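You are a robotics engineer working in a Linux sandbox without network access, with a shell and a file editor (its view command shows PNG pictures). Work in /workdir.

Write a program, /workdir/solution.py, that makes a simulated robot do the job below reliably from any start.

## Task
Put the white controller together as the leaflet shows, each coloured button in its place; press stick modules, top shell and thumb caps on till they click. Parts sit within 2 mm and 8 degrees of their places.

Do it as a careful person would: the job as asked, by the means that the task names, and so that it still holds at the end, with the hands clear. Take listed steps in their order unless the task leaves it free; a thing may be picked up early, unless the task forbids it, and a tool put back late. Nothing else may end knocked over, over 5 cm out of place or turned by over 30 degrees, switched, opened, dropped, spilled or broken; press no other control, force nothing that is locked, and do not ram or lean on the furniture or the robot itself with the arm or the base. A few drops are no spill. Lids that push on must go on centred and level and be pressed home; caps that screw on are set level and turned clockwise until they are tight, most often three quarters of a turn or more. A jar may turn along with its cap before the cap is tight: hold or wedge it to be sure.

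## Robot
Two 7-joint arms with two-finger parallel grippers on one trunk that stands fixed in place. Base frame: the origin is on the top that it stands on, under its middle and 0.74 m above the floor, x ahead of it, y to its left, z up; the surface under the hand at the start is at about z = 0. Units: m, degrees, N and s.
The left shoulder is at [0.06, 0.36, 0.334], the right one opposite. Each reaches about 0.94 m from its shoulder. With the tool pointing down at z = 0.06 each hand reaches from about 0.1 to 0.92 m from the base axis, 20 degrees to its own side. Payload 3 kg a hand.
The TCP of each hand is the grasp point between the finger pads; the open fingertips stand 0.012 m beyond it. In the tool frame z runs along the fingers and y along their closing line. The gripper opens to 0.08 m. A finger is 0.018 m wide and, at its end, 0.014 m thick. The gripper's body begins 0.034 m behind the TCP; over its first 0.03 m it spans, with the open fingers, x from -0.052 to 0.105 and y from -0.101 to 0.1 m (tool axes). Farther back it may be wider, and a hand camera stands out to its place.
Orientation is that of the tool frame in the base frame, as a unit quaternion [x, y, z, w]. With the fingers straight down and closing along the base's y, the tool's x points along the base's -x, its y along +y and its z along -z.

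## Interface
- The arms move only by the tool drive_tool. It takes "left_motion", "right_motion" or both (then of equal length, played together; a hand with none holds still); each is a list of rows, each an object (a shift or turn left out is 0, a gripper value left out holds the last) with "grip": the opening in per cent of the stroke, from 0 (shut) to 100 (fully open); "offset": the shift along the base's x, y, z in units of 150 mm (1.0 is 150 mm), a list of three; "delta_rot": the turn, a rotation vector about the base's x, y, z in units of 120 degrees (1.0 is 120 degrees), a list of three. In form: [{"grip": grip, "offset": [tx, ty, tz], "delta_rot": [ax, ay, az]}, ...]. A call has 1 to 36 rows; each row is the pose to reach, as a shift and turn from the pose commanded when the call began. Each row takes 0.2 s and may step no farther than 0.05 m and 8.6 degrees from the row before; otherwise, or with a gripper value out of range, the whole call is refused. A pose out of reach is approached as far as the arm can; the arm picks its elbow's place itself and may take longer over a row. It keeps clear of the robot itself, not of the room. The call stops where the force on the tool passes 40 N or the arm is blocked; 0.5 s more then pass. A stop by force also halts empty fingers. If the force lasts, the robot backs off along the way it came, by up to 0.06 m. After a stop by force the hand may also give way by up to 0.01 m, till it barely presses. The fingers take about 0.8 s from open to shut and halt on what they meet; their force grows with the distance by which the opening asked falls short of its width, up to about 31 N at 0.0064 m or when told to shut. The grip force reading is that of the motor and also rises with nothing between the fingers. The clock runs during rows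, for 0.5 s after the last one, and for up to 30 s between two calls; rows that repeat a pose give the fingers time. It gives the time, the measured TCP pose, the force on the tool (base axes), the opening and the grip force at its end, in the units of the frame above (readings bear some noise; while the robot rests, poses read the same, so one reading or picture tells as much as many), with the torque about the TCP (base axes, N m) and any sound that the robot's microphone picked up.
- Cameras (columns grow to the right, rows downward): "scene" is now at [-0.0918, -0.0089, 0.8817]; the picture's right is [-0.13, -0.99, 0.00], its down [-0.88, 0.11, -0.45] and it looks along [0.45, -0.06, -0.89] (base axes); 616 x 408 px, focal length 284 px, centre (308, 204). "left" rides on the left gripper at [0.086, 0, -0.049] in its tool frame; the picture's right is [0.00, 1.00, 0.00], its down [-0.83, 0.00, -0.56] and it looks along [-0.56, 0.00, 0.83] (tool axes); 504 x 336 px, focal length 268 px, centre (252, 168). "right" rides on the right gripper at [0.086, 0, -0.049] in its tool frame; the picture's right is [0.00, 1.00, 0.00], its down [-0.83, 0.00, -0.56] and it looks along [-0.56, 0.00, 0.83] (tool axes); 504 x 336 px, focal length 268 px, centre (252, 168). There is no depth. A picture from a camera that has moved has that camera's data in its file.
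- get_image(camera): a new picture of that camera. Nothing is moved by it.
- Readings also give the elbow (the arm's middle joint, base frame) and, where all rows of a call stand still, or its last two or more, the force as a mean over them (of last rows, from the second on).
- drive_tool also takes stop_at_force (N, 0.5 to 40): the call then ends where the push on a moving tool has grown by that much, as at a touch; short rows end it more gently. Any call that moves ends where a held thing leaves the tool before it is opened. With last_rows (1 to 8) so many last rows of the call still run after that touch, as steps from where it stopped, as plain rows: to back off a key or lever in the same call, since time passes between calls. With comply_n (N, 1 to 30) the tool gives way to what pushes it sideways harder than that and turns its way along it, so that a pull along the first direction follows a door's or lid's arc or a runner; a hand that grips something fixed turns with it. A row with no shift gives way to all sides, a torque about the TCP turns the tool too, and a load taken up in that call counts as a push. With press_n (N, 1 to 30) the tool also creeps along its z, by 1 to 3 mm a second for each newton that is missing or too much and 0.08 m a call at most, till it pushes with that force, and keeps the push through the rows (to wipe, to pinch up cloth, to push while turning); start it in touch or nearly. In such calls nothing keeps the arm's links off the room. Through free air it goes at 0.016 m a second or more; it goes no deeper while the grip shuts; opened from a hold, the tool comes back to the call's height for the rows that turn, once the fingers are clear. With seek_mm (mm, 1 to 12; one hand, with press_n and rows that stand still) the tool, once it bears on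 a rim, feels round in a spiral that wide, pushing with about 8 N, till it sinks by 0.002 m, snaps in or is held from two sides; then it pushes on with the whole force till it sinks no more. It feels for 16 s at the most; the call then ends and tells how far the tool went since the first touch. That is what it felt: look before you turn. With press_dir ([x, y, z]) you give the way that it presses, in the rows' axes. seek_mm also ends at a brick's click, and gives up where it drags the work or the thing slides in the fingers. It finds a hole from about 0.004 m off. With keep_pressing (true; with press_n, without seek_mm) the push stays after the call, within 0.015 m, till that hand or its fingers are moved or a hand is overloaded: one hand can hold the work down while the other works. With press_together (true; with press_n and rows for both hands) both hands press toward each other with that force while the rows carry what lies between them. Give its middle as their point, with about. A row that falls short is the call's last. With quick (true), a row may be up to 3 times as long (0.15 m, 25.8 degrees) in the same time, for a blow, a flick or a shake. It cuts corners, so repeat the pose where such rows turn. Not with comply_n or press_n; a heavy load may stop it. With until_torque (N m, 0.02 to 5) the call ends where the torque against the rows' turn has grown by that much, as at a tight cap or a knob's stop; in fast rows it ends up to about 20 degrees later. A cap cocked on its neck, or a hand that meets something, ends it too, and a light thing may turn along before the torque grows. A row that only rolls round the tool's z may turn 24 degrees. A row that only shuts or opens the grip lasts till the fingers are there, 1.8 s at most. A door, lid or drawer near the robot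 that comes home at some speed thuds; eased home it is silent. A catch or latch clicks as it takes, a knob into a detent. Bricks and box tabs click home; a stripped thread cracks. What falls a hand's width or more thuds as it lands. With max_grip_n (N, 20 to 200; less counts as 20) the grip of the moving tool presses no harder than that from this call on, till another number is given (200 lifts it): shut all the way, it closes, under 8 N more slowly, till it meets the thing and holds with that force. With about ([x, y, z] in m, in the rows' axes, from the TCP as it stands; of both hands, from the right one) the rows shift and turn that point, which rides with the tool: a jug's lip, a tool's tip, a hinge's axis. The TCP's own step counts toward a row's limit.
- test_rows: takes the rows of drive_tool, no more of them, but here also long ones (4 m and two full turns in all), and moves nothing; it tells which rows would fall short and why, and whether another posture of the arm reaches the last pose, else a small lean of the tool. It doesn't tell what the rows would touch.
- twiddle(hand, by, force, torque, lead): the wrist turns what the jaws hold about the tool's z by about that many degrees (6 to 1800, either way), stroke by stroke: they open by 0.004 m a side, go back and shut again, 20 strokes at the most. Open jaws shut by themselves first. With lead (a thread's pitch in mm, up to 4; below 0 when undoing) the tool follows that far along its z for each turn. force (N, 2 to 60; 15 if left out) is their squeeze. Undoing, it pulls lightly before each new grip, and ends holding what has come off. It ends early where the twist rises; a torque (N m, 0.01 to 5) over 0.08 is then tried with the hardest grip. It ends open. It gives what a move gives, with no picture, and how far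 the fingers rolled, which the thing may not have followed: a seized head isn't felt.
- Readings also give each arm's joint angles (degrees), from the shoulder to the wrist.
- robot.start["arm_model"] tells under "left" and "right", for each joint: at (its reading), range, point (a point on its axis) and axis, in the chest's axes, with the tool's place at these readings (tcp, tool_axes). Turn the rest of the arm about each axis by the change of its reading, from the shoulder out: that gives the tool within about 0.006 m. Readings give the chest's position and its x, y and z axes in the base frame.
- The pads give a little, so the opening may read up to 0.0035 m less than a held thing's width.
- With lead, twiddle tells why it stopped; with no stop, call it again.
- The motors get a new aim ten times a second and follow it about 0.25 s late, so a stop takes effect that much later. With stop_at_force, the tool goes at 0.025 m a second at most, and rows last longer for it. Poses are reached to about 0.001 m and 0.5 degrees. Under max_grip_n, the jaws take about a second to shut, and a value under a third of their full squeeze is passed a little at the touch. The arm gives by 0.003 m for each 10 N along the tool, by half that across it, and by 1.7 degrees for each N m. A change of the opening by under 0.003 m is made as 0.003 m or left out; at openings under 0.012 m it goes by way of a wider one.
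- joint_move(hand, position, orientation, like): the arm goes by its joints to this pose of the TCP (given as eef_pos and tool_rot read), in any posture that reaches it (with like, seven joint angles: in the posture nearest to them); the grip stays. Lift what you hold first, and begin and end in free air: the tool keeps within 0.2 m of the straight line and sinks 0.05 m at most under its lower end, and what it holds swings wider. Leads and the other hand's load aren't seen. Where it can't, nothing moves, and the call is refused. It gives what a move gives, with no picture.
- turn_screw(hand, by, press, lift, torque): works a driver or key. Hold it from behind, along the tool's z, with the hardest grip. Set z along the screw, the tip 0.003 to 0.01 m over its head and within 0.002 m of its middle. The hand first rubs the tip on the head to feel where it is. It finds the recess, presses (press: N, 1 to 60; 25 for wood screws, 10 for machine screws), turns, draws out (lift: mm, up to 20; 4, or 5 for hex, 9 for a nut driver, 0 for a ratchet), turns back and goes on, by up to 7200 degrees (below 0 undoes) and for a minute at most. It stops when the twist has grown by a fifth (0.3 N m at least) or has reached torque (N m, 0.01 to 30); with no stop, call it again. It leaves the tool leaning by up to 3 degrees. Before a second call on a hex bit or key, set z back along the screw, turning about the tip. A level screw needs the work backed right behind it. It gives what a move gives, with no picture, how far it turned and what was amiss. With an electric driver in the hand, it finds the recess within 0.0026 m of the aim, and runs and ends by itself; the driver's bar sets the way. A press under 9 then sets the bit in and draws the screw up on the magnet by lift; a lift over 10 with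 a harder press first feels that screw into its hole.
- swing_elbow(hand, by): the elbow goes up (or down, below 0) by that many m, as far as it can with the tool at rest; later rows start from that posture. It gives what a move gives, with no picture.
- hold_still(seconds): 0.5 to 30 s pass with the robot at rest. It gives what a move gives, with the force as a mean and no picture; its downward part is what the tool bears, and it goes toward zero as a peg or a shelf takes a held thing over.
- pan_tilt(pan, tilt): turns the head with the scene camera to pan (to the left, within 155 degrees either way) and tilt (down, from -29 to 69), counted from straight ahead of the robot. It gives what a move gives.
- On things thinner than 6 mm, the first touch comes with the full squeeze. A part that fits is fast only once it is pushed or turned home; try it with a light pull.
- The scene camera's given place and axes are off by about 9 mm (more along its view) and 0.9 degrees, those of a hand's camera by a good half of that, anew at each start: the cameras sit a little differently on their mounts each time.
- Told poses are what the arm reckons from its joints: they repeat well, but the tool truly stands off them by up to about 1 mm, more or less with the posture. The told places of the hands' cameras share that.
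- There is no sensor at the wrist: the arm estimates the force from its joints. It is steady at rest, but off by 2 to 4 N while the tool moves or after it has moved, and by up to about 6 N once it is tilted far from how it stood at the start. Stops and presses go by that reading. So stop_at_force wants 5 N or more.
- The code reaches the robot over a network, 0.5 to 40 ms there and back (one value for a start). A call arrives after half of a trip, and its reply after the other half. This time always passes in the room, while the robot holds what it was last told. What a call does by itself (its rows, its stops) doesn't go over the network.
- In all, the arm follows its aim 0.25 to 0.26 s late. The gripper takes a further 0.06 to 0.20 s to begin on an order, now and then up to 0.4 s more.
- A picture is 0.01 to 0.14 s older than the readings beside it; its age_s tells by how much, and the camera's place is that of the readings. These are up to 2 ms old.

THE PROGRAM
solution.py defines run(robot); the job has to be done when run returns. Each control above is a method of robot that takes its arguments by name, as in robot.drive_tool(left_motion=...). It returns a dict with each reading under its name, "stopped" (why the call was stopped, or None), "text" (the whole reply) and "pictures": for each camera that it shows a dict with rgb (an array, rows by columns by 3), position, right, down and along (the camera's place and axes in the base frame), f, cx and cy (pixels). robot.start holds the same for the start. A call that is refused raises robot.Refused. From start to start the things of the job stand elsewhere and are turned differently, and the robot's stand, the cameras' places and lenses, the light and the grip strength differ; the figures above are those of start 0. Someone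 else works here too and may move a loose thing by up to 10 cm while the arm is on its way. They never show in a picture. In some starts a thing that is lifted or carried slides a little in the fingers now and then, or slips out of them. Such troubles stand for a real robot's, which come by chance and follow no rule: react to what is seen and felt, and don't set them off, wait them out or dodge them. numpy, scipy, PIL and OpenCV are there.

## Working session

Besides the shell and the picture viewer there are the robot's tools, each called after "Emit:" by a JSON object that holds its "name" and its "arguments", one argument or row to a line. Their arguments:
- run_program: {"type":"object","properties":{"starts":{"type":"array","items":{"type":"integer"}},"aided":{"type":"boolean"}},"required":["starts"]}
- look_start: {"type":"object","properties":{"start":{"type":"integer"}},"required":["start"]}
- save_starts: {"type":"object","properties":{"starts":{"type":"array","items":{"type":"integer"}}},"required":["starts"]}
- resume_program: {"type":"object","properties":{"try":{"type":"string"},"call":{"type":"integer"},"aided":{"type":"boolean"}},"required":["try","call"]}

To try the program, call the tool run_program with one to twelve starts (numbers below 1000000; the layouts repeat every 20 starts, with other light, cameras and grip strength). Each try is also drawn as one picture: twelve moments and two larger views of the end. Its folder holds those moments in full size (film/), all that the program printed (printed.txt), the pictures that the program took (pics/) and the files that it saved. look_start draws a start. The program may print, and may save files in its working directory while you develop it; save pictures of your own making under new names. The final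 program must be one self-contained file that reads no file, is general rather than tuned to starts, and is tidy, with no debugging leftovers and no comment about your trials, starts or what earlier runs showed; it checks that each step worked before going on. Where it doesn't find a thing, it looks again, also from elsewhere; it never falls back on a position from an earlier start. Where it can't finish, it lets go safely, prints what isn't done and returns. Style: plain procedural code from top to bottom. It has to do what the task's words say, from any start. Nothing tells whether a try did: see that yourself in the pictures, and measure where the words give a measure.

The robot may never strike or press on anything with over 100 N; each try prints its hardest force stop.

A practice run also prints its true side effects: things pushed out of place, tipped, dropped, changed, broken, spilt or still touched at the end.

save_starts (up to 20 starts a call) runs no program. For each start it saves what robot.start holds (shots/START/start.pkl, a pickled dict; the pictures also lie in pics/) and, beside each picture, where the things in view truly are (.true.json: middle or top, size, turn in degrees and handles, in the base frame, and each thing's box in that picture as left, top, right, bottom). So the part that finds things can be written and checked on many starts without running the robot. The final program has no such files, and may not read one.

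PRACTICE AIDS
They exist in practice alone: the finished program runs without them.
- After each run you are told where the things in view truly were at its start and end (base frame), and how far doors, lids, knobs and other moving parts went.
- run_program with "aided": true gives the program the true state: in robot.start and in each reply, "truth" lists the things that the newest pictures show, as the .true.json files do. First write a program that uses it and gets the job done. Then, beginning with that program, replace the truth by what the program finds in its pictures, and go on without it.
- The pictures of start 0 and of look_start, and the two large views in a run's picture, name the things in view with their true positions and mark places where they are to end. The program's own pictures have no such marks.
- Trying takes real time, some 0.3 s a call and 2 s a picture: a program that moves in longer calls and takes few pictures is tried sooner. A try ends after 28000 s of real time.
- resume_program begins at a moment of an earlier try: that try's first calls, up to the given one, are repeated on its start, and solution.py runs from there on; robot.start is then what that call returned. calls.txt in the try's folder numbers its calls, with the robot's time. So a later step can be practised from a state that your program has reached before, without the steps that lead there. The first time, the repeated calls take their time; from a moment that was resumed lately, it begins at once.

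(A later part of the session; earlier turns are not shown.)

```bash
cd /workdir; cat rec.py rg.sh lg.sh dev.py v.py mk.sh exp/drop.py resume.py; ./rg.sh 029 7 185 210
```

```text
# ---- development recorder
import pickle, time
class Recorder:
    def __init__(self, robot):
        self.robot = robot; self.start = robot.start; self.Refused = robot.Refused
        self.pics = []; self.tag = ''; self.last = robot.start; self.truth = {}; self.n = 0; self.what = ''
    def __getattr__(self, name):
        def call(**kw):
            reply = getattr(self.robot, name)(**kw); self.n += 1
            if name == 'get_image':
                d = dict(reply['pictures'][kw['camera']]); d.update(name=self.tag, cam=kw['camera'], truth=reply.get('truth'), call=self.n,
                    mount={k: v.copy() for k, v in state.mount.items()}, white=dict(state.white), base=state.base.copy(), leaflet=state.leaflet,
                    things=[(t.kind.name, t.pose.copy(), t.seated, t.held.copy() if t is state.load else None) for t in state.things],
                    read={k: v for k, v in self.last.items() if k not in ('pictures', 'truth', 'text', 'arm_model')})
                self.pics.append(d)
            elif 't' in reply: self.last = reply
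            return reply
        return call
    def dump(self): pickle.dump(self.pics, open('pics.pkl', 'wb'))
np.set_printoptions(precision=2, suppress=True, linewidth=200)
def log(*a):
    with open('log.txt', 'a') as f: print(*a, file=f)
def say(h, what, goal):
    r = state.reading
    extra = {k[:24]: str(v)[:70 if k != 'stopped' else 12] for k, v in r.items() if not any(k.startswith(a) for a in ('left_', 'right_', 'chest', 'head', 'text', 'pictures', 'truth', 'right joints', 'left joints', 'stops so', 'arm_model')) and k != 't' and v is not None}
    for k in [k for k in extra if k.startswith('hardest')]:
        if getattr(state, 'hardest', None) == extra[k]: del extra[k]
        else: state.hardest = extra[k]; log('  HARDEST', extra[k])
    extra = {k: v for k, v in extra.items() if not k.startswith('stopped in')}
    T = tool_pose(h)
    log('      #%d' % state.robot.n, h[0], what or state.robot.what, T[:3, 3].round(1), 'err', (T - goal)[:3, 3].round(1), 'F', r[h + '_contact_force'], 'gap %.1f' % opening(h), np.round(r[h + '_joint angles']).astype(int), extra or '')
#!/bin/bash
# rg.sh run start from_call to_call
awk -v a=$3 -v b=$4 '/^      #/{n=substr($1,2)+0} n>=a && n<=b' runs/$1_start$2/log.txt | grep -v '^  way 0 0$' | sed "s/{'stop_at_force': \([0-9]*\)}/s\1/; s/^      //; s/'stopped': 'stopped in r'/STOP/; s/  */ /g" | cut -c1-${5:-190}
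#!/bin/bash
# lg.sh run start [from-pattern] [to-pattern]
f=$(ls -d runs/$1_start$2)/log.txt
grep -v '^      #' $f | grep -v '^  way 0 0$' | awk "/${3:-.}/,/${4:-NOTHING}/" | cut -c1-180
import glob
for _f in sorted(glob.glob('/workdir/src/[0a-y]_*.py')): exec(compile(open(_f).read(),_f,'exec'))
from tools import load, save, up, grid, survey, truth, gam
import time
np.set_printoptions(precision=2,suppress=True,linewidth=200)
def mkview(p,camera=None):
    camera=camera or p.get('cam','right')
    state.reading=p['read']
    if camera!='scene' and camera+'_eef_pos' not in p['read']:
        R=np.array([p['right'],p['down'],p['along']]).T@CAMERA[:3,:3].T
        state.reading={camera+'_eef_pos':np.array(p['position'])-R@CAMERA[:3,3]/1000,camera+'_tool_rot':[0,1,0,0],camera+'_finger_gap':0.08}
    return make_view(p,camera)
def overlay(view,items,k=4,g=0.6,crop=None,pad=15):
    im=up(gam(view.rgb,g),k).copy(); allp=[]
    for shape,pose in items:
        i,px,n=visible_edges(shape,inv(camera_of(view))@pose,view); allp.append(px)
        for u,v in px: cv2.circle(im,(int(round((u+.5)*k-.5)),int(round((v+.5)*k-.5))),0 if k<4 else 1,(255,0,0),-1)
    px=np.vstack(allp)
    if len(px)==0: return im[:10,:10]
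    lo=np.maximum(px.min(0)-pad,0).astype(int)*k; hi=(px.max(0)+pad).astype(int)*k
    if crop: c=px.mean(0).astype(int); lo=np.maximum(c-crop//2,0)*k; hi=lo+crop*k
    return np.ascontiguousarray(im[lo[1]:hi[1],lo[0]:hi[0]][::-1,::-1])
def residuals(shape,views,poses,names=None,reach=2.5):
    """per edge group: best dx,dy,dz,dr"""
    data={}
    for v,pose in zip(views,poses):
        T=inv(camera_of(v))@pose; i,px,n=visible_edges(shape,T,v)
        if len(i)<5: continue
        o,c=find_edges(v,px,n,reach); out=unit((shape.first[i]+shape.second[i])*[1,1,0])
        J=np.stack([((project(v,apply(T,shape.points[i]+0.01*d))-px)*n).sum(1)/0.01 for d in (np.eye(3)[0],np.eye(3)[1],np.eye(3)[2],out)],1)
        for g in np.unique(shape.group[i]):
            m=shape.group[i]==g; data.setdefault(g,[]).append(np.c_[J[m],o[m],c[m]])
    for g in sorted(data):
        if names is not None and g//100 not in names: continue
        D=np.vstack(data[g]); J,o,c=D[:,:4],D[:,4],D[:,5]; x=np.zeros(4)
        if len(D)<15: continue
        for s in (2,1,.6,.5,.5,.5):
            w=c/(1+((o-J@x)/s)**2)**2; x=np.linalg.solve(J.T@(J*w[:,None])+np.eye(4)*2,J.T@(w*o))
        print(g//100,'side' if g%100==99 else 'z%.1f'%((g%100-4)/2),len(D),'dx,dy,dz,dr',x,'q %.2f'%w.mean())
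import pickle
STARTS=(20,21,22,23,24,26,27,33,35,36,38)
def pics(start,run='01[45]'):
    return pickle.load(open(sorted(glob.glob('/workdir/runs/%s_start%d/pics.pkl'%(run,start)))[-1],'rb'))
def true_base(P):
    c=1000*np.array([t for t in truth(P) if t['name']=='lower shell'][0]['centre']); return flat(c[0]+22,c[1],7,-90)
def setup(s):
    c=pickle.load(open('/workdir/cal.pkl','rb'))[s]; state.mount.update(c['mount']); return pics(s),c['base']
def all_truth(s):
    T=truth(survey(s%20))
    return [t for t in T if 'leaflet' not in t['name'] and 'tray' not in t['name']]
KINDS=state.kinds=make_kinds()
def log(*a): print(*a)
NAMES={'rumble motor':'motor','controller battery':'battery','controller board':'board','stick module':'module','thumb cap':'cap'}
def tkind(t): return KINDS[NAMES.get(t['name'],t['name'])]
def prepared(s):
    P,state.base=setup(s); V=[mkview(p) for p in P if p['name']=='survey']
    state.white={'left':np.zeros(3),'right':np.zeros(3)}
    for h in SIDE: balance_white([v for v in V if v.camera==h])
    return P,V
def judge(found,T):
    out='';used=[]
    for f in found:
        d=[norm(middle_of(f)[:2]-1000*np.array(t['centre'][:2])) if tkind(t) is f.kind else 999 for t in T]; t=T[int(np.argmin(d))]
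        if min(d)<7:
            used.append(t); bad=abs(tilt_of(f.pose)-t['tilt'])>8
            if f.score<0.5 or bad: out+=' %s %.2f%s;'%(f.kind.name,f.score,' t%.0f/%d'%(tilt_of(f.pose),t['tilt']) if bad else '')
        else: out+=' FALSE %s %.2f %s;'%(f.kind.name,f.score,middle_of(f).round())
    for t in T:
        if 'lower' not in t['name'] and not any(t is u for u in used): out+=' MISSED %s %s t%d;'%(t['name'],np.round(1000*np.array(t['centre'])),t['tilt'])
    return out
ALL=[k for k in KINDS.values() for _ in range(2 if k.name in('motor','module','cap') else 1) if k.name!='lower shell']
def restore(p):
    state.mount.update(p['mount']); state.white=dict(p['white']); state.base=p['base']; state.leaflet=p['leaflet']; state.load=None
    state.things=[]
    for n,pose,seated,held in p['things']:
        t=Record(kind=KINDS[n],pose=pose,seated=seated,checked=False); state.things.append(t)
        if held is not None: t.held=held; state.load=t
    state.reading=p['read']; state.aim={h:tool_pose(h) for h in SIDE}; state.hand=p['cam']; state.failed=[]
    state.seats=make_seats([KINDS[c+' button'] for c in ('teal','yellow','purple','orange')])
    for s in state.seats:
        if s.parent is None or s.parent.filled:
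            near=[t for t in state.things[1:] if t.seated and t.kind is s.kind and norm(seat_pose(s)[:3,3]-t.pose[:3,3])<6]
            if near: s.filled=near[0]
    return mkview(p)
def P_(run,s): return pickle.load(open('/workdir/runs/%s_start%d/pics.pkl'%(run,s),'rb'))

state.arms=pickle.load(open('/workdir/shots/0/start.pkl','rb'))['arm_model']
from dev import *
import sys
def show(items,name,n=3,k=2,g=0.7):
    ims=[]
    for p in items:
        v=restore(p); im=up(gam(v.rgb,g),k).copy()
        if OV:
          for t in state.things:
            pose=v.told@t.held if t is state.load else t.pose
            i,px,_=visible_edges(t.kind.shape,inv(camera_of(v))@pose,v)
            for u,w in px[::2]: cv2.circle(im,(int(round((u+.5)*k-.5)),int(round((w+.5)*k-.5))),0,(255,0,0),-1)
        im=np.ascontiguousarray(im[::-1,::-1]); cv2.putText(im,'%s #%d'%(p['name'],p['call']),(5,20),0,0.6,(255,255,0),2); ims.append(im)
    save(name,grid(ims,n))
OV=True
if __name__=='__main__':
    run,k=sys.argv[1],float(sys.argv[2]); items=[]
    for a in sys.argv[3:]:
        if a=='-': OV=False; continue
        s,c=a.split(':'); P=P_(run,int(s)); items+=[min(P,key=lambda p:abs(p['call']-int(x))) for x in c.split(',')]
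    show(items,'v.png',2 if k>1.3 else 3,k)
#!/bin/bash
# usage: mk.sh [final | experiment.py] -> solution.py
cd /workdir
if [ "$1" = final ]; then (for f in src/[0a-y]_*.py; do cat $f; echo; echo; done) | grep -v '#dev$' | python -c "import sys;print(sys.stdin.read().rstrip())" > solution.py
else (for f in src/[0a-y]_*.py; do cat $f; echo; echo; done; cat rec.py $1) > solution.py; fi
python -c "import ast;ast.parse(open('solution.py').read())"
_insert = insert
def insert(plan, seat):
    if not hasattr(state, 'rng'): state.rng = np.random.default_rng(int(abs(state.base[1, 3] * 1e6)) % 1000003)
    if not getattr(seat, 'dropped', False):
        seat.dropped = True
        if state.rng.random() < 0.25:
            hand = plan.hand
            near = frame((0, 0, seat.kind.entry + 12)) @ seat_pose(seat) @ plan.turn @ inv(plan.thing.held)
            a = state.rng.random() * 6.28; r, z = [(0, 0), (12, 12), (25, 20), (40, 28)][state.rng.integers(4)]
            if travel(hand, frame((r * np.cos(a), r * np.sin(a), z)) @ near):
                log('  DROP', seat.kind.name, r, z)
                drive(hand, [state.aim[hand]] * 3, plan.width + 4); drive(hand, [state.aim[hand]] * 3, squeeze_for(plan.width))
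                return False
    return _insert(plan, seat)
# usage: python resume.py RUN START CALL [experiment.py]  -> solution.py that goes on from that picture
import sys, pickle, base64, zlib, subprocess, numpy as np
run,s,call=sys.argv[1],int(sys.argv[2]),int(sys.argv[3])
P=pickle.load(open('/workdir/runs/%s_start%d/pics.pkl'%(run,s),'rb'))
p=min(P,key=lambda p:abs(p['call']-call))
def plain(x):
    if isinstance(x,np.ndarray): return x.tolist()
    if isinstance(x,dict): return {k:plain(v) for k,v in x.items()}
    if isinstance(x,(list,tuple)): return [plain(v) for v in x]
    if isinstance(x,np.generic): return x.item()
    return x
d=plain({k:p[k] for k in ('mount','white','base','leaflet','things','read','cam','call')})
d['arms']=plain(pickle.load(open('/workdir/shots/0/start.pkl','rb'))['arm_model'])
subprocess.run(['./mk.sh'],check=True)
open('solution.py','a').write('''
SAVED=%r
def look_over():
    p=SAVED; A=np.array
    state.mount.update({k:A(v) for k,v in p['mount'].items()}); state.white={k:A(v) for k,v in p['white'].items()}
    state.arms=p['arms']; state.base=A(p['base']); state.leaflet=A(p['leaflet'])
    state.things=[Record(kind=state.kinds[n],pose=A(pose),seated=seated,checked=False) for n,pose,seated,held in p['things']]
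    state.robot.last=state.reading=p['read']; state.robot.n=p['call']; state.aim={h:tool_pose(h) for h in SIDE}; state.hand=p['cam']
    state.seats=make_seats([state.kinds[c+' button'] for c in ('teal','yellow','purple','orange')])
    for t in state.things[1:]:
        if t.seated:
            s=min((s for s in state.seats if s.kind is t.kind and not s.filled and (s.parent is None or s.parent.filled)),key=lambda s:norm(seat_pose(s)[:3,3]-t.pose[:3,3])) if False else None
    todo=[t for t in state.things[1:] if t.seated]
    for s in state.seats:
        if s.parent is None or s.parent.filled:
            near=[t for t in todo if t.kind is s.kind and norm(seat_pose(s)[:3,3]-t.pose[:3,3])<6]
            if near: s.filled=near[0]
    experiment()
def experiment(): pass
'''%d+(open(sys.argv[4]).read() if len(sys.argv)>4 else ''))
src=open('solution.py').read().replace("state.aim = {hand: tool_pose(hand) for hand in SIDE}\n    state.base = flat(340","state.base = flat(340")
src=src.replace("    state.arms = robot.start['arm_model']\n","")
open('solution.py','w').write(src)
print('resume at call',p['call'],p['name'])
#186 r drive [337.4 9.6 49.4] err [-0.2 0.1 -0.5] F [0.2, 0.7, -0.6] gap 45.0 [ 78 22 -20 142 25 18 -55] 
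 held 0.49 [-0.32 -0. -0.06] [-0.13 -0.08 -0.02]
#188 r drive s8 [337.5 9.8 39.4] err [-0.1 0.3 0. ] F [0.3, -0.1, 0.5] gap 45.0 [ 76 24 -19 142 26 17 -56] 
#188 r above [337.5 9.8 39.4] err [-0.1 0.3 0. ] F [0.3, -0.1, 0.5] gap 45.0 [ 76 24 -19 142 26 17 -56] 
#189 r drive s8 [337.7 9.4 32.8] err [ 0.1 -0.1 4.4] F [-0.4, -0.5, 3.3] gap 45.0 [ 77 25 -19 141 28 16 -58] {STOP}
#189 r touch [337.7 9.4 32.8] err [ 0.1 -0.1 1.4] F [-0.4, -0.5, 3.3] gap 45.0 [ 77 25 -19 141 28 16 -58] {STOP}
#190 r drive [337.7 9.4 32.7] err [ 0. 0. -0.1] F [-0.2, -0.1, 1.8] gap 51.2 [ 77 25 -19 141 28 16 -58] 
#191 r drive [337.9 9.9 45. ] err [0.2 0.5 0.2] F [0.7, -1.1, -0.2] gap 51.2 [ 78 23 -21 142 26 18 -56] 
 way 0.9 rows [45, 55, 55, 73, 73, 73] j3 -21
#192 r drive [337.3 49.3 73.4] err [ 0.1 -0.2 0.1] F [0.3, -0.6, -0.4] gap 60.1 [ 82 22 -24 137 21 24 -50] 
#194 r drive [338. 9.6 44.9] err [ 0.4 0.1 -0.4] F [-0.6, -0.8, 1.1] gap 60.1 [ 78 23 -21 142 27 18 -57] 
 assembly 0.40 [ 0.3 -0.43 0.2 ] -0.04
 CHECK board 0.52 [0.78 0.19 0.65] [ 0.02 -0.18 -0.3 ] False 0.52 0.43
STEP module t=346
 plan module right move [312.71 -96.98 26.15 0. -22. 0. 269.57] 26
 way 0.8 joints [45, 90, 90, 92, 92, 75] j3 -21
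#196 r drive [337.4 9.3 89.9] err [-0.2 -0.2 -0.1] F [-0.6, -0.1, 0.0] gap 26.0 [ 83 15 -27 144 18 24 -51] 
#197 r swing [ 312.6 -136.9 92.6] err [0.2 0.1 0.1] F [-0.7, 1.3, 1.2] gap 26.0 [ 53 3 -7 156 -23 39 -203] 
#198 r drive [ 312.1 -136.9 74. ] err [-0.3 0.1 -0.5] F [-0.9, 0.0, 0.4] gap 26.0 [ 53 7 -7 156 -24 36 -202] 
#200 r drive [ 313.2 -129.7 76.5] err [ 0.7 -11.1 2. ] F [0.8, -1.1, 1.6] gap 26.0 [ -42 37 81 159 -89 56 -209] {STOP, 'right hand out of reach,': 'row 8 (row 8: joint 7 at its end (1 is at 
 plan module left move [312.71 -96.98 26.15 0. -22. 0. -90.43] 26
 way 67.5 joints [76, 93, 93, 420, 420, 420] j3 81
#201 r drive [ 313.1 -130.4 75.9] err [ -0.1 -0.7 -16.9] F [0.2, -0.2, 0.6] gap 79.7 [ -42 37 81 159 -89 56 -209] {'right hand out of reach,': 'row 1 (row 1: joint 7 at its end (1 is at the 
 way -1.1 joints [420, 420, 420, 92, 92, 75] j3 -2
#202 l drive [500.1 419.8 419.5] err [ 0.1 -0.2 -0.5] F [-2.0, 1.0, 1.0] gap 26.4 [ -5 -21 -2 128 -1 73 -52] 
 swing refused
 HARDEST 121 N
#203 l drive [352.5 -19.3 158.3] err [ 40.1 117.7 83.8] F [0.3, 1.2, 1.5] gap 26.4 [ 15 4 38 150 25 13 -52] {STOP, 'left hand out of reach, ': 'row 15 (row 15: the arm would meet the other a
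 plan module left move [312.71 -96.98 26.15 0. -22. 0. -90.43] 26
 way 0.8 joints [158, 158, 158, 92, 92, 75] j3 38
#204 l drive [352.5 -19.3 158.3] err [0. 0. 0.] F [0.3, 1.2, 1.3] gap 26.4 [ 15 4 38 150 25 13 -52] 
 swing refused
#205 l drive [355.7 -33.4 147.4] err [ 8.1 78.8 72.9] F [0.2, 1.0, 1.2] gap 26.4 [ 15 8 38 148 21 12 -51] {STOP, 'left hand out of reach, ': 'row 1 (row 1: the arm would meet the other arm; 
 plan module right move [312.71 -96.98 26.15 0. -22. 0. 269.57] 26
 way -1.1 joints [147, 147, 147, 420, 420, 420] j3 38
#206 l drive [355.9 -33. 148.2] err [0.2 0.4 0.8] F [0.2, 0.4, 1.3] gap 79.7 [ 15 8 38 148 21 12 -51] 
#207 l swing [500.4 419. 419.8] err [ 0.4 -1. -0.2] F [-0.3, 1.9, 0.5] gap 79.7 [ -8 -21 1 128 0 73 -53] 
#208 l drive [500.3 420. 419.7] err [ 0.3 0. -0.3] F [-0.5, 2.0, 0.4] gap 79.7 [ -9 -21 1 128 0 73 -53] 
 way 28.6 rows [76, 76, 76, 75, 75, 75] j3 76
#209 r drive [ 310.1 -160. 60.4] err [ -2.3 -23. -14.1] F [-0.7, 0.8, 1.1] gap 26.0 [ -38 36 72 153 -64 58 -176] 
 plan module right move [312.71 -96.98 26.15 0. -22. 0. 269.57] 26
 way 16.6 joints [60, 93, 93, 92, 92, 75] j3 72
#210 r drive [ 310.4 -160.5 93.3] err [ 0.3 -0.5 0.1] F [-0.5, 0.9, 0.5] gap 26.0 [ -47 34 83 154 -59 61 -180] 
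```

```bash
cd /workdir; ls runs/029_start7; grep -n "hardest\|HARDEST" -i runs/029_start7/log.txt runs/029_start7/*.txt | head; sed -n 196,216p runs/029_start7/calls.txt | cut -c1-200; grep -n '#20[0-5] ' runs/029_start7/log.txt | cut -c1-420; ./rg.sh 029 7 210 225; cat audit.py
```

```text
calls.txt
film
film.png
log.txt
pics
pics.pkl
printed.txt
solution.py
runs/029_start7/log.txt:281:  HARDEST 121 N
runs/029_start7/log.txt:282:      #203 l drive  [352.5 -19.3 158.3] err [ 40.1 117.7  83.8] F [0.3, 1.2, 1.5] gap 26.4 [ 15   4  38 150  25  13 -52] {'stopped': 'stopped in r', 'left hand out of reach, ': 'row 15 (row 15: the arm would meet the other arm; short by 0.038 m and', 'the right forearm leant ': '', 'hardest press of base, t': '121 N'}
runs/029_start7/log.txt:281:  HARDEST 121 N
runs/029_start7/log.txt:282:      #203 l drive  [352.5 -19.3 158.3] err [ 40.1 117.7  83.8] F [0.3, 1.2, 1.5] gap 26.4 [ 15   4  38 150  25  13 -52] {'stopped': 'stopped in r', 'left hand out of reach, ': 'row 15 (row 15: the arm would meet the other arm; short by 0.038 m and', 'the right forearm leant ': '', 'hardest press of base, t': '121 N'}
196 351.3 s drive_tool
197 355.6 s joint_move
198 356.7 s drive_tool
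199 356.7 s get_image
200 359.2 s drive_tool
201 363.1 s drive_tool
202 364.5 s drive_tool
203 369.4 s drive_tool
204 372.2 s drive_tool
205 373.2 s drive_tool
206 376.7 s drive_tool
207 379.6 s joint_move
208 381.1 s drive_tool
209 385.4 s drive_tool
210 391.0 s drive_tool
211 394.5 s joint_move
212 395.7 s drive_tool
213 395.7 s get_image
214 397.6 s drive_tool
215 397.7 s get_image
216 402.6 s drive_tool
274:      #200 r drive  [ 313.2 -129.7   76.5] err [  0.7 -11.1   2. ] F [0.8, -1.1, 1.6] gap 26.0 [ -42   37   81  159  -89   56 -209] {'stopped': 'stopped in r', 'right hand out of reach,': 'row 8 (row 8: joint 7 at its end (1 is at the shoulder); short by 0.00', 'the right forearm leant ': ''}
277:      #201 r drive  [ 313.1 -130.4   75.9] err [ -0.1  -0.7 -16.9] F [0.2, -0.2, 0.6] gap 79.7 [ -42   37   81  159  -89   56 -209] {'right hand out of reach,': 'row 1 (row 1: joint 7 at its end (1 is at the shoulder); short by 0.01', 'the right forearm leant ': ''}
279:      #202 l drive  [500.1 419.8 419.5] err [ 0.1 -0.2 -0.5] F [-2.0, 1.0, 1.0] gap 26.4 [ -5 -21  -2 128  -1  73 -52] 
282:      #203 l drive  [352.5 -19.3 158.3] err [ 40.1 117.7  83.8] F [0.3, 1.2, 1.5] gap 26.4 [ 15   4  38 150  25  13 -52] {'stopped': 'stopped in r', 'left hand out of reach, ': 'row 15 (row 15: the arm would meet the other arm; short by 0.038 m and', 'the right forearm leant ': '', 'hardest press of base, t': '121 N'}
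285:      #204 l drive  [352.5 -19.3 158.3] err [0. 0. 0.] F [0.3, 1.2, 1.3] gap 26.4 [ 15   4  38 150  25  13 -52] 
287:      #205 l drive  [355.7 -33.4 147.4] err [ 8.1 78.8 72.9] F [0.2, 1.0, 1.2] gap 26.4 [ 15   8  38 148  21  12 -51] {'stopped': 'stopped in r', 'left hand out of reach, ': 'row 1 (row 1: the arm would meet the other arm; short by 0.008 m and 1'}
#210 r drive [ 310.4 -160.5 93.3] err [ 0.3 -0.5 0.1] F [-0.5, 0.9, 0.5] gap 26.0 [ -47 34 83 154 -59 61 -180] 
#211 r swing [ 277.8 -111.7 92.7] err [0.2 0. 0.2] F [0.2, 0.2, -0.2] gap 26.0 [ 47 3 6 156 -21 41 -199] 
#212 r drive [ 277.7 -111.4 74.3] err [ 0.1 0.3 -0.2] F [1.4, 0.3, 0.7] gap 26.0 [ 47 7 5 156 -23 38 -197] 
#214 r drive [313. -97.4 45.9] err [ 0.3 -0.4 -0.6] F [-1.5, 0.3, 0.0] gap 26.0 [ 49 15 0 149 -25 35 -198] 
 seen module [313.05 -99.6 18.09] moved [ 0.33 -3.86 3.01] tilt 0.0 yaw -0 score 0.54
 plan module right direct [313.05 -99.54 25.09 0. 0. 0. 179.65] 26
 way 0.0 rows [47, 57, 57, 55, 55, 55] j3 0
#216 r drive [312.8 -99.7 55. ] err [-0.2 -0.2 -0.1] F [-0.8, 0.0, 0.9] gap 26.0 [ 54 10 -7 161 7 8 -139] 
#217 r drive [312.9 -99.6 55. ] err [-0.1 -0.1 -0.1] F [-0.7, 0.0, 0.9] gap 26.0 [ 54 10 -7 161 7 8 -139] 
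#218 r drive s8 [313. -99.9 29.9] err [-0. -0.4 -0.2] F [0.5, -0.2, -0.4] gap 26.0 [ 51 16 -3 160 9 4 -141] 
#219 r drive s8 [312.7 -99.9 24.7] err [-0.3 -0.4 -0.4] F [0.2, 0.3, -0.1] gap 26.0 [ 50 17 -2 160 10 3 -141] 
#220 r drive [312.7 -99.9 24.6] err [-0.3 -0.4 -0.5] F [0.3, 0.4, -0.2] gap 14.9 [ 50 17 -2 160 10 3 -141] 
 taken 0.50 [ 0.2 -0.13 -0. ] gap 14.9
#222 r drive [313.1 -99.6 35. ] err [ 0.1 -0.1 -0.1] F [-0.9, 0.2, -0.4] gap 14.9 [ 52 15 -3 160 9 5 -140] 
 way 0.0 rows [35, 61, 61, 83, 83, 83] j3 -3
#223 r drive [284.2 43.5 82.6] err [-0.1 -0.3 -0.6] F [0.1, -0.7, -0.9] gap 14.9 [ 67 15 -5 144 3 21 -122] 
#225 r drive [324.3 44.3 54.9] err [ 0. 0.3 -0.3] F [0.5, -0.6, 0.6] gap 14.9 [ 63 22 -6 140 6 19 -128] 
 assembly 0.53 [ 0.16 0.14 -0.13] -0.05
 carrier board 0.51 [0.26 0.38 0.29] 0.20
 held 0.52 [-0.13 -0.06 0.02] [-0.01 -0.08 0.23]
import pickle,glob,sys,re,numpy as np
wrap=lambda a,p=360:(a+p/2)%p-p/2
SEATS={'controller battery':[(0,-3)],'rumble motor':[(-58.5,-48),(58.5,-48)],'controller board':[(0,0.22)],'stick module':[(-15,-13),(15,-13)],'direction pad':[(-42,4)],'button pad':[(42,4)],
 'teal button':[(29.5,4)],'yellow button':[(42,16.5)],'purple button':[(54.5,4)],'orange button':[(42,-8.5)],'thumb cap':[(-15,-13),(15,-13)]}
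PER={'controller battery':180,'rumble motor':360,'controller board':360,'stick module':90,'direction pad':90,'button pad':90}
for d in sorted(glob.glob('runs/%s_start*'%sys.argv[1]),key=lambda d:int(d.split('start')[1])):
    if len(sys.argv)>2 and d.split('start')[1] not in sys.argv[2:]: continue
    try: L=open(d+'/log.txt').read().splitlines()
    except FileNotFoundError: print(d,'no log'); continue
    step=None; notes=[]; snaps={}; n=0; touches=0
    for l in L:
        if l.startswith('STEP'): n+=1; step=l[5:].split(' t=')[0]; touches=0; hover=0
        tag=lambda s:notes.append('%s:%s'%(step,s))
        if "'snap" in l and l.split()[2] in('drive',): snaps[n,step]=1
        for k in ('GRASP FAILED','LOST','SLID','NO PLAN','STUCK','HARDEST','swing refused'):
            if k in l: tag(k if k!='HARDEST' else l.strip())
        if l.startswith('      #') and l.split()[2]=='touch':
            touches+=1
            if touches==2 or touches==4 or touches==8: tag('touch%d'%touches)
        if l.startswith('  SEEK'): tag('seek'+re.sub(r'\s+',' ',l[6:]))
        if l.startswith('  seen') and float(l.split('score')[1])<0.4: tag('seen '+l.split('score')[1])
        if l.startswith('  found lower') or (l.startswith('  assembly') and float(l.split()[1])<0.3): tag('assembly lost')
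        if re.search(r"'heard': '(?!snap)",l) and l.split()[2] in('drive','swing'): tag(re.search(r"'heard': '([^']*)",l).group(1))
        if l.startswith('      #') and "'stopped'" in l and (l.split()[2]=='swing' or l.split()[2]=='drive' and '{\'stop_at' not in l and 'press_n' not in l): tag('BUMP '+l.split()[0])
    surveys=sum(1 for a,b in zip(['']+L,L) if b.startswith('  found') and not a.startswith('  found'))
    print(d[5:],'snaps',len(snaps),'surveys',surveys,'|','; '.join(notes))
    P=pickle.load(open(d+'/pics.pkl','rb')); last={}; shell=None
    for p in P:
        for t in p['truth'] or []:
            if t['name']=='lower shell': shell=t
        for t in p['truth'] or []:
            if t['name'] in SEATS and shell and not any(h is not None for *_,h in p['things'] if _[0] in t['name']):
                a=np.radians(shell['yaw']); R=np.array([[np.cos(a),-np.sin(a)],[np.sin(a),np.cos(a)]])
                uv=R.T@(1000*(np.array(t['centre'][:2])-shell['centre'][:2]))+(0,-22.3)
                for k,s in enumerate(SEATS[t['name']]):
                    if np.linalg.norm(uv-s)<7: last[t['name'],k]=(uv-s,1000*t['centre'][2],wrap(t['yaw']-shell['yaw'],PER.get(t['name'],1)),t['tilt'])
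    if last: print('     ',' '.join('%s(%.0f,%.0f z%.0f y%.0f t%d)'%(k[0].split()[-1 if 'button' not in k[0][-6:] else 0][:4],*v[0],v[1],v[2],v[3]) for k,v in last.items() if np.linalg.norm(v[0])>1.7 or abs(v[2])>2.5 or v[3]>2 or 'motor' in k[0]),len(last))
```

```bash
cd /workdir; for r in 025 029; do for d in runs/${r}_start*; do echo -n "$d: "; grep HARDEST $d/log.txt | tr '\n' ' '; echo; done; done; grep -h "out of reach" runs/02[5-9]_start*/log.txt | sed 's/.*out of reach/OOR/' | sed 's/row [0-9]*/row/g' | cut -c1-90 | sort | uniq -c | sort -rn | head -20
```

```text
runs/025_start20: 
runs/025_start22: 
runs/025_start23: 
runs/025_start24:   HARDEST 43 N 
runs/025_start25: 
runs/025_start26: 
runs/025_start27: 
runs/025_start29: 
runs/025_start30: 
runs/025_start31: 
runs/025_start38: 
runs/025_start39: 
runs/029_start1: 
runs/029_start10: 
runs/029_start11: 
runs/029_start18: 
runs/029_start19: 
runs/029_start22: 
runs/029_start23: 
runs/029_start35: 
runs/029_start36: 
runs/029_start7:   HARDEST 121 N 
runs/029_start8: 
runs/029_start9: 
     21 OOR, ': 'row (row: joint 4 at its end (1 is at the shoulder); short by 0.03'}
     11 OOR, ': "row (row: the arm would meet the robot's body; short by 0.017 m an"}
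      3 OOR,': 'row (row: the arm would meet the other arm; short by 0.033 m and 0'}
      3 OOR,': 'row (row: the arm would meet the other arm; short by 0.007 m and 7'}
      3 OOR,': 'row (row: the arm would meet the other arm; short by 0.006 m and 7'}
      3 OOR,': 'row (row: joint 5, 6 at its end (1 is at the shoulder); short by 0'}
      3 OOR, ': 'row (row: joint 4 at its end (1 is at the shoulder); short by 0.01'}
      2 OOR,': 'row (row: the arm would meet the other arm; short by 0.035 m and 0'}
      2 OOR,': 'row (row: the arm would meet the other arm; short by 0.032 m and 0'}
      2 OOR,': 'row (row: the arm would meet the other arm; short by 0.031 m and 0'}
      2 OOR,': 'row (row: the arm would meet the other arm; short by 0.026 m and 0'}
      2 OOR,': 'row (row: the arm would meet the other arm; short by 0.008 m and 9'}
      2 OOR, ': "row (row: the arm would meet the robot's body; short by 0.026 m an"}
      2 OOR, ': "row (row: the arm would meet the robot's body; short by 0.025 m an"}
      1 OOR,': 'row (row: the arm would meet the other arm; short by 0.028 m and 0'}
      1 OOR,': 'row (row: the arm would meet the other arm; short by 0.027 m and 0'}
      1 OOR,': 'row (row: the arm would meet the other arm; short by 0.014 m and 0'}
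      1 OOR,': 'row (row: the arm would meet the other arm; short by 0.008 m and 7'}
      1 OOR,': 'row (row: the arm would meet the other arm; short by 0.004 m and 4'}
      1 OOR,': 'row (row: the arm would meet the other arm; short by 0.003 m and 7'}
```

```bash
cd /workdir; for f in runs/02[5-9]_start*/log.txt; do n=$(grep -c "out of reach" $f); if [ $n -gt 0 ]; then echo "$f $n: $(grep 'out of reach' $f | awk '{print $1$2}' | tr '\n' ' ')"; fi; done; grep -l "leant" runs/02[5-9]_start*/log.txt; ./rg.sh 029 19 545 575 220
```

```text
runs/026_start1/log.txt 1: #44l 
runs/026_start8/log.txt 1: #45l 
runs/029_start19/log.txt 71: #272r #273r #274r #531l #538l #540l #541l #543l #545l #583l #585l #587l #589l #591l #593l #595l #597l #617r #618l #619l #621l #623l #645r #646r #647r #648r #649r #652r #653l #654l #655l #656l #657r #658r #659r #660r #661l #662l #663l #664l #665l #666r #668r #669r #670r #671l #672l #673l #674r #675r #676r #677r #678l #679l #680l #681l #682l #684r #685r #686r #687l #688l #689l #690r #691r #692r #693l #694l #695l #696l #697l 
runs/029_start23/log.txt 1: #266r 
runs/029_start7/log.txt 4: #200r #201r #203l #205l 
runs/025_start20/log.txt
runs/025_start24/log.txt
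runs/029_start7/log.txt
#545 l drive [202.8 167.7 77.3] err [ 0. 0. -25.6] F [1.4, -2.4, -2.6] gap 80.0 [ 96 -6 -33 174 -71 38 -199] {'left hand out of reach, ': "row 1 (row 1: the arm would meet the robot's body; short by 0.026 m an"}
 way -1.1 joints [420, 420, 420, 191, 191, 191] j3 -3
#546 r drive [ 640.6 -270. 420.1] err [0.6 0. 0.1] F [1.8, -2.1, 0.0] gap 80.0 [ 12 5 -3 100 0 76 -36] 
#547 r swing [ 349.7 -230.3 190.8] err [-0.3 -0.5 -0. ] F [2.2, 1.3, 1.0] gap 80.0 [ 35 -16 0 158 -28 60 -35] 
#548 r drive [ 350. -230.1 190.9] err [ 0. -0.3 0.1] F [2.2, 1.5, 0.5] gap 80.0 [ 35 -15 0 158 -28 60 -35] 
 way -1.1 joints [191, 191, 191, 191, 191, 191] j3 0
#550 r drive [ 350. -230.1 190.9] err [ 0. -0.3 0.1] F [2.0, 1.5, 0.5] gap 80.0 [ 35 -15 0 158 -28 60 -35] 
#551 r swing [299.5 -99.2 190.4] err [-0.5 0.6 -0.4] F [1.2, 0.5, 0.7] gap 80.0 [ 52 -5 3 146 -18 66 -23] 
#552 r drive [299.7 -99.6 190.5] err [-0.3 0.2 -0.3] F [1.4, 0.4, 0.7] gap 80.0 [ 52 -6 3 146 -18 65 -23] 
 way -1.1 joints [191, 191, 191, 191, 191, 191] j3 3
#554 r drive [299.7 -99.5 190.5] err [-0.3 0.3 -0.3] F [1.4, 0.5, 0.6] gap 80.0 [ 52 -6 3 146 -18 65 -23] 
#555 r swing [300. 30.6 190.4] err [ 0. 0.4 -0.4] F [1.1, -1.2, -0.1] gap 80.0 [ 61 12 2 124 -14 72 -19] 
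#556 r drive [300.3 30.2 190.6] err [ 0.3 -0. -0.2] F [1.1, -1.1, 0.0] gap 80.0 [ 61 12 2 124 -14 72 -19] 
 assembly 0.57 [-0.2 -0.18 -0.38] -0.13
 way -1.1 joints [191, 191, 191, 106, 106, 106] j3 2
#558 r drive [300.2 30.2 190.6] err [ 0.2 -0. -0.2] F [1.2, -1.1, 0.1] gap 80.0 [ 61 12 2 124 -14 72 -19] 
#559 r swing [269.1 28.9 105.3] err [-0.6 0.6 -0.4] F [1.4, 0.0, 0.8] gap 80.0 [ 61 8 1 149 0 23 62] 
#560 r drive [269.2 28.8 105.4] err [-0.5 0.5 -0.3] F [1.5, -0.2, 0.7] gap 80.0 [ 61 8 1 149 0 23 62] 
 way 0.0 rows [106, 106, 106, 97, 97, 97] j3 1
#562 r drive [284.7 67.1 103.4] err [11. 0.5 6.9] F [0.5, 1.0, 1.9] gap 80.0 [ 2 52 66 116 -45 80 22] {STOP}
 way 1.8 joints [103, 201, 201, 195, 195, 106] j3 66
#564 r drive [285.6 66.9 200.4] err [ 0.9 -0.2 -0.3] F [1.7, -0.5, 0.5] gap 80.0 [ -5 45 77 116 -38 87 19] 
#565 r swing [277.4 28. 194.7] err [-0.1 0.3 -0.2] F [2.6, -0.3, -0.6] gap 80.0 [ 58 -5 2 147 0 38 -110] 
#566 r drive [277.5 27.8 106.1] err [-0. 0.1 0.4] F [1.6, -0.6, 0.7] gap 80.0 [ 58 9 3 148 -1 23 -109] 
 assembly 0.53 [ 0.23 0.04 -0.72] 0.09
 carrier button pad 0.53 [ 0.17 -0.07 -0.77] -0.14
 stray yellow button [238.38 -32.63 33.31] tilt 120 score 0.29
 stray yellow button [323.59 -86.11 37.41] tilt 84 score 0.28
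 stray yellow button [237.84 -35.23 27.6 ] tilt 67 score 0.28
 found cap [ 206.46 -151.49 14.6 ] tilt 0 score 0.63
 found cap [ 206.37 -101.5 14.6 ] tilt 0 score 0.63
 found top shell [436.03 250.7 16.61] tilt 1 score 0.34
 found purple button [342.44 42.97 15.9 ] tilt 0 score 0.57
 found orange button [ 350.46 -109.04 15.9 ] tilt 0 score 0.54
 NO PLAN
 way -1.1 joints [106, 106, 106, 191, 191, 191] j3 3
#568 r drive [277.5 27.8 106.2] err [-0. 0.1 0.5] F [1.6, -0.8, 0.7] gap 80.0 [ 58 9 3 148 -1 23 -109] 
#569 r swing [ 409.5 -349.6 191.2] err [-0.5 0.2 0.4] F [0.9, -0.5, 1.6] gap 80.0 [ 14 -15 -1 159 -39 51 -48] 
#570 r drive [ 409.5 -349.8 191.3] err [-0.5 -0. 0.5] F [0.8, -0.8, 1.7] gap 80.0 [ 14 -15 -1 159 -39 51 -48] 
 way -1.1 joints [191, 191, 191, 191, 191, 191] j3 -1
#572 r drive [ 409.5 -349.7 191.2] err [-0.5 0.1 0.4] F [0.7, -0.8, 1.7] gap 80.0 [ 14 -15 -1 159 -39 51 -48] 
#573 r swing [ 410.1 -219.5 190.5] err [ 0.1 0.3 -0.3] F [1.4, -0.6, 1.6] gap 80.0 [ 31 -6 1 148 -30 58 -38] 
#574 r drive [ 409.9 -219.8 191. ] err [-0.1 -0. 0.2] F [1.7, -0.9, 1.3] gap 80.0 [ 31 -6 1 148 -30 58 -38] 
 way -1.1 joints [191, 191, 191, 191, 191, 191] j3 1
```

```bash
cd /workdir; ./rg.sh 029 19 505 545 200; echo; ./rg.sh 029 19 268 276 200; echo; ./rg.sh 029 23 262 268 200; ./rg.sh 026 1 42 45 200
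```

```text
#505 r drive [309.4 -66.7 67.9] err [ 0. -0.3 -0.1] F [0.6, -0.1, 0.6] gap 14.4 [ 39 20 9 136 0 57 -174] 
#507 r drive [339.3 -40.1 39.8] err [-0.1 -0.2 -0.2] F [0.3, 0.7, 2.4] gap 14.4 [ 38 28 9 127 -1 57 -173] 
 seen yellow button [334.37 -42.85 11.86] moved [-1.25 0.4 -0.73] tilt 89.6 yaw -138 score 0.46
 plan yellow button right move [342.5 -35.44 22.32 0. 0. 0. 222.33] 19
 way 0.0 rows [40, 68, 68, 65, 65, 52] j3 9
#509 r drive [342.6 -35.9 52.8] err [ 0.1 -0.5 0.5] F [0.7, -0.3, 0.5] gap 19.4 [ 40 17 7 149 -9 14 -167] 
#510 r drive [342.6 -35.9 52.8] err [ 0.1 -0.5 0.5] F [0.7, -0.4, 0.5] gap 19.4 [ 40 17 7 149 -9 14 -167] 
#511 r drive s8 [342.4 -35.7 27.5] err [-0.1 -0.3 0.2] F [1.2, 0.1, 0.8] gap 19.4 [ 43 22 4 148 -9 11 -167] 
#512 r drive s8 [342.4 -35.6 21.9] err [-0.1 -0.2 -0.4] F [1.3, -0.5, 0.1] gap 19.4 [ 43 23 4 148 -9 10 -166] 
#513 r drive [342.4 -35.6 21.9] err [-0.1 -0.2 -0.4] F [1.5, -0.5, 0.0] gap 7.6 [ 43 23 4 148 -9 10 -166] 
 taken 0.69 [-1.39 -0.1 -0. ] gap 7.6
#515 r drive [342.7 -36.1 32.2] err [ 0.2 -0.7 -0.1] F [1.7, 0.0, 0.2] gap 7.6 [ 43 21 4 148 -9 11 -167] 
 put down [198.45 164.38 22.01 0. 0.39 0. 30. ] tilt 90.00000000000001
 way 0.3 rows [32, 67, 67, 130, 68, 34] j3 4
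#516 r drive [236.7 110. 113.6] err [-0.5 -0.6 0.4] F [0.9, -1.7, -0.7] gap 7.5 [ 78 15 -8 137 5 29 -16] 
#517 r drive [197.8 164. 33.9] err [-0.7 -0.4 -0.1] F [2.3, -0.5, 1.6] gap 7.6 [ 89 31 -12 127 16 24 34] 
 held 0.68 [-0.03 0.02 -0.01] [-0. 0.03 0.01]
#519 r drive s7 [198.3 164.1 22.5] err [-0.2 -0.3 0.3] F [2.0, -0.7, 0.8] gap 7.6 [ 88 33 -11 126 16 22 33] 
#520 r drive [198.3 164.2 22.5] err [-0.2 -0.2 0.3] F [2.0, -0.8, 0.7] gap 17.6 [ 88 33 -11 126 16 22 33] 
#521 r drive [198.3 164.2 34.3] err [-0.2 -0.2 0.1] F [2.0, 0.1, -1.2] gap 17.6 [ 89 31 -12 127 16 24 34] 
#522 r drive [198.3 163.6 49. ] err [-0.2 -0.8 -0.2] F [2.4, 0.7, -0.1] gap 17.6 [ 89 29 -12 127 15 25 34] 
 plan yellow button right move [211.92 172.01 23.64 -0. 51. 0. 30.16] 19
 way 0.0 rows [49, 65, 65, 67, 67, 67] j3 -12
#523 r drive [246.3 191.8 67. ] err [-0.2 -0.3 -0.4] F [2.2, -0.7, 1.3] gap 17.6 [65 55 -3 76 27 95 22] 
#525 r drive [211.8 172.1 39.7] err [-0.1 0.1 0.3] F [1.1, -0.7, 1.2] gap 17.6 [66 52 -2 86 28 88 21] 
 seen yellow button [207.04 170.31 11.56] moved [-0.56 0.81 -0.84] tilt 87.7 yaw -149 score 0.73
 plan yellow button left move [ 201.06 166.68 22.49 0. 51. 0. -148.7 ] 19
 way -0.8 joints [39, 102, 130, 420, 420, 420] j3 -2
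#527 r drive [211.9 171.4 130. ] err [-0. -0.6 0. ] F [1.9, -0.3, -0.4] gap 80.0 [ 86 19 -12 127 7 35 39] 
#528 r swing [ 640.5 -270.5 420.4] err [ 0.5 -0.5 0.4] F [0.5, -0.4, -0.1] gap 80.0 [ 12 4 -3 100 0 76 -36] 
#529 r drive [ 640.6 -270.1 420.2] err [ 0.6 -0.1 0.2] F [0.6, -0.3, 0.0] gap 80.0 [ 12 5 -3 100 0 76 -36] 
 way -1.1 joints [420, 420, 420, 102, 102, 67] j3 -1
#530 l drive [499.8 419.9 419.8] err [-0.2 -0.1 -0.2] F [0.6, -1.9, -0.6] gap 19.2 [ -7 -21 -1 128 0 73 -53] 
 swing refused
#531 l drive [167.4 146.9 103.1] err [ 0.5 1. 35.7] F [0.2, -2.9, -4.4] gap 19.2 [ 74 -2 15 167 -51 59 -15] {'left hand out of reach, ': "row 18 (row 18: the arm would meet the robot's body; short by 
 plan yellow button left move [202.77 167.72 22.89 -0. -32. 0. 31.3 ] 19
 way 1.9 joints [103, 103, 103, 103, 103, 68] j3 15
#532 l drive [167.5 146.9 103.2] err [0.1 0. 0.1] F [0.2, -2.8, -4.5] gap 19.2 [ 74 -2 15 167 -51 58 -15] 
#533 l swing [233.6 145.3 102.8] err [-0.2 -0.3 -0. ] F [-0.8, -3.1, -3.7] gap 19.2 [ 81 -9 -21 171 -65 39 -209] 
#534 l drive [233.4 145.2 68.1] err [-0.4 -0.4 0.3] F [0.7, -2.2, -0.5] gap 19.2 [ 80 1 -21 168 -72 33 -200] 
#536 l drive [203.2 167.6 39.7] err [ 0.4 -0.1 -0.1] F [-0.1, -1.6, -1.8] gap 19.2 [ 81 7 -18 170 -79 30 -188] 
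 seen yellow button [207.33 170.52 12.16] moved [0.29 0.2 0.6 ] tilt 91.4 yaw 32 score 0.59
 plan yellow button left move [211.56 173.18 23.28 -0. 51. 0. 32.08] 19
 way 12.2 joints [40, 103, 103, 130, 102, 53] j3 -18
#538 l drive [202.7 167.8 77.2] err [ -0.1 0.1 -25.6] F [1.4, -2.5, -2.7] gap 19.2 [ 96 -6 -33 174 -71 38 -199] {'left hand out of reach, ': "row 2 (row 2: the arm would meet the robot's body; short b
 GRASP FAILED [-8.86 -5.38 53.92] 19.2
#539 l drive [202.8 167.7 77.3] err [ 0.1 -0.1 0.1] F [1.5, -2.5, -2.6] gap 19.2 [ 96 -6 -33 174 -71 38 -199] 
#540 l drive [202.8 167.7 77.3] err [ 0.1 -0.1 -11.9] F [1.3, -2.4, -2.5] gap 19.2 [ 96 -6 -33 174 -71 38 -199] {'left hand out of reach, ': "row 1 (row 1: the arm would meet the robot's body; short b
 way 10.8 joints [77, 103, 103, 191, 191, 191] j3 -33
#541 l drive [202.8 167.7 77.2] err [ 0. 0. -25.6] F [1.4, -2.4, -2.7] gap 80.0 [ 96 -6 -33 174 -71 38 -199] {'left hand out of reach, ': "row 1 (row 1: the arm would meet the robot's body; short by 0
 way 4.8 joints [77, 103, 103, 191, 191, 191] j3 -33
#543 l drive [202.8 167.7 77.3] err [ 0. 0. -25.6] F [1.4, -2.4, -2.6] gap 80.0 [ 96 -6 -33 174 -71 38 -199] {'left hand out of reach, ': "row 1 (row 1: the arm would meet the robot's body; short by 0
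 way 2.9 joints [77, 103, 103, 420, 420, 420] j3 -33
#545 l drive [202.8 167.7 77.3] err [ 0. 0. -25.6] F [1.4, -2.4, -2.6] gap 80.0 [ 96 -6 -33 174 -71 38 -199] {'left hand out of reach, ': "row 1 (row 1: the arm would meet the robot's body; short by 0
 way -1.1 joints [420, 420, 420, 191, 191, 191] j3 -3

#268 r drive [264.8 -81.7 24.2] err [ 0.1 -0.4 0.2] F [2.3, 1.3, 1.7] gap 15.1 [ 95 31 -12 149 98 -16 -4] 
 taken 0.68 [-1.23 -0.19 -0.02] gap 15.1
#270 r drive [264.8 -81.3 34. ] err [ 0.1 0. -0. ] F [1.1, 0.1, 0.0] gap 15.1 [ 89 29 -8 148 103 -18 -10] 
 put down [ 353.66 -181.83 22.74 0. 51. 0. 60. ] tilt 16.544194647133683
 way 1.4 joints [34, 102, 102, 97, 97, 35] j3 -8
#271 r drive [264.1 -82. 102.4] err [-0.6 -0.7 -0. ] F [2.1, -0.7, 1.1] gap 15.1 [ 72 17 6 146 123 -29 -38] 
 swing refused
#272 r drive [ 296.7 -119. 99.4] err [-57. 62.8 64.7] F [2.4, 0.1, 0.4] gap 15.1 [ 18 23 30 132 164 -33 -134] {'right hand out of reach,': 'row 6 (row 6: joint 5, 6 at its end (1 is at the shoulder); 
 put down [ 353.77 -201.83 22.74 0. 51. 0. 60. ] tilt 16.544194647133683
 way 11.7 joints [99, 194, 194, 193, 192, 35] j3 30
#273 r drive [ 296.9 -119.2 102.5] err [ 0.2 -0.2 -91.1] F [2.3, 0.3, 0.5] gap 15.1 [ 18 23 31 132 164 -33 -134] {'right hand out of reach,': 'row 1 (row 1: joint 5, 6 at its end (1 is at the shoulder
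 put down [ 333.77 -201.94 22.74 0. 51. 0. 60. ] tilt 16.544194647133683
 way 9.3 joints [102, 194, 194, 192, 192, 35] j3 31
#274 r drive [ 295.7 -120. 105.9] err [ -1.2 -0.8 -87.7] F [2.5, 0.4, 0.6] gap 15.1 [ 18 22 31 133 164 -33 -135] {'right hand out of reach,': 'row 1 (row 1: joint 5, 6 at its end (1 is at the shoulder
#275 r drive s7 [ 296.4 -120. 62.8] err [ 0.7 0. -0.1] F [1.7, 0.5, 0.3] gap 15.1 [ 16 29 35 134 151 -29 -121] 
#276 r drive s7 [ 296.3 -120.1 27.3] err [ 0.6 -0.1 -0.4] F [1.1, 0.0, 1.6] gap 15.1 [ 21 33 30 133 146 -25 -116] 

#262 l drive [328.4 29.6 105.6] err [ 0.1 -0.2 0.1] F [0.5, 1.1, 2.7] gap 79.9 [ 34 7 16 152 -5 22 -116] 
#263 l swing [500. 420.5 420.4] err [0. 0.5 0.4] F [0.8, 0.2, 0.0] gap 79.9 [ -6 -21 -1 128 0 73 -52] 
#264 l drive [500.1 420.5 420.5] err [0.1 0.5 0.5] F [0.8, 0.2, -0.1] gap 79.9 [ -6 -21 -1 127 0 73 -52] 
 way -1.1 joints [420, 420, 420, 93, 93, 79] j3 -5
#265 r drive [ 640.2 -270.3 419.7] err [ 0.2 -0.3 -0.3] F [-0.1, -0.1, 0.3] gap 30.4 [ 13 4 -5 100 0 76 -36] 
 swing refused
#266 r drive [215.6 -23.8 99.6] err [ 9.5 -4.9 21. ] F [2.2, -1.2, 0.3] gap 30.4 [ 41 11 40 153 -78 59 -21] {'right hand out of reach,': "row 19 (row 19: the arm would meet the robot's body; short by 
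 plan motor right move [239.75 -23.4 24.03 -0. -32. 0. -7.67] 30
 way 3.9 joints [100, 100, 100, 93, 93, 79] j3 40
#267 r drive [216. -24.2 99.7] err [ 0.4 -0.4 0.1] F [2.2, -1.2, 0.3] gap 30.4 [ 41 11 40 153 -78 59 -21] 
 swing refused
#268 r drive [267.5 -28.8 94.8] err [-0.1 -1. 0.6] F [-0.6, 0.2, 0.8] gap 30.4 [ 45 6 4 156 -78 7 100] 
#43 l drive [335.7 -69.1 106.5] err [-0. -0.1 -0.1] F [-1.6, -1.1, -0.1] gap 79.9 [ 55 16 2 136 -1 28 -122] 
 swing refused
#44 l drive [ 506.3 -123.5 340.9] err [-24.1 7.6 -33. ] F [0.0, 0.7, -1.2] gap 79.9 [ 61 20 -16 91 6 70 0] {'left hand out of reach, ': 'row 19 (row 19: the arm would meet the other arm; short by 0.00
 way -1.1 joints [341, 341, 341, 374, 374, 374] j3 -16
```

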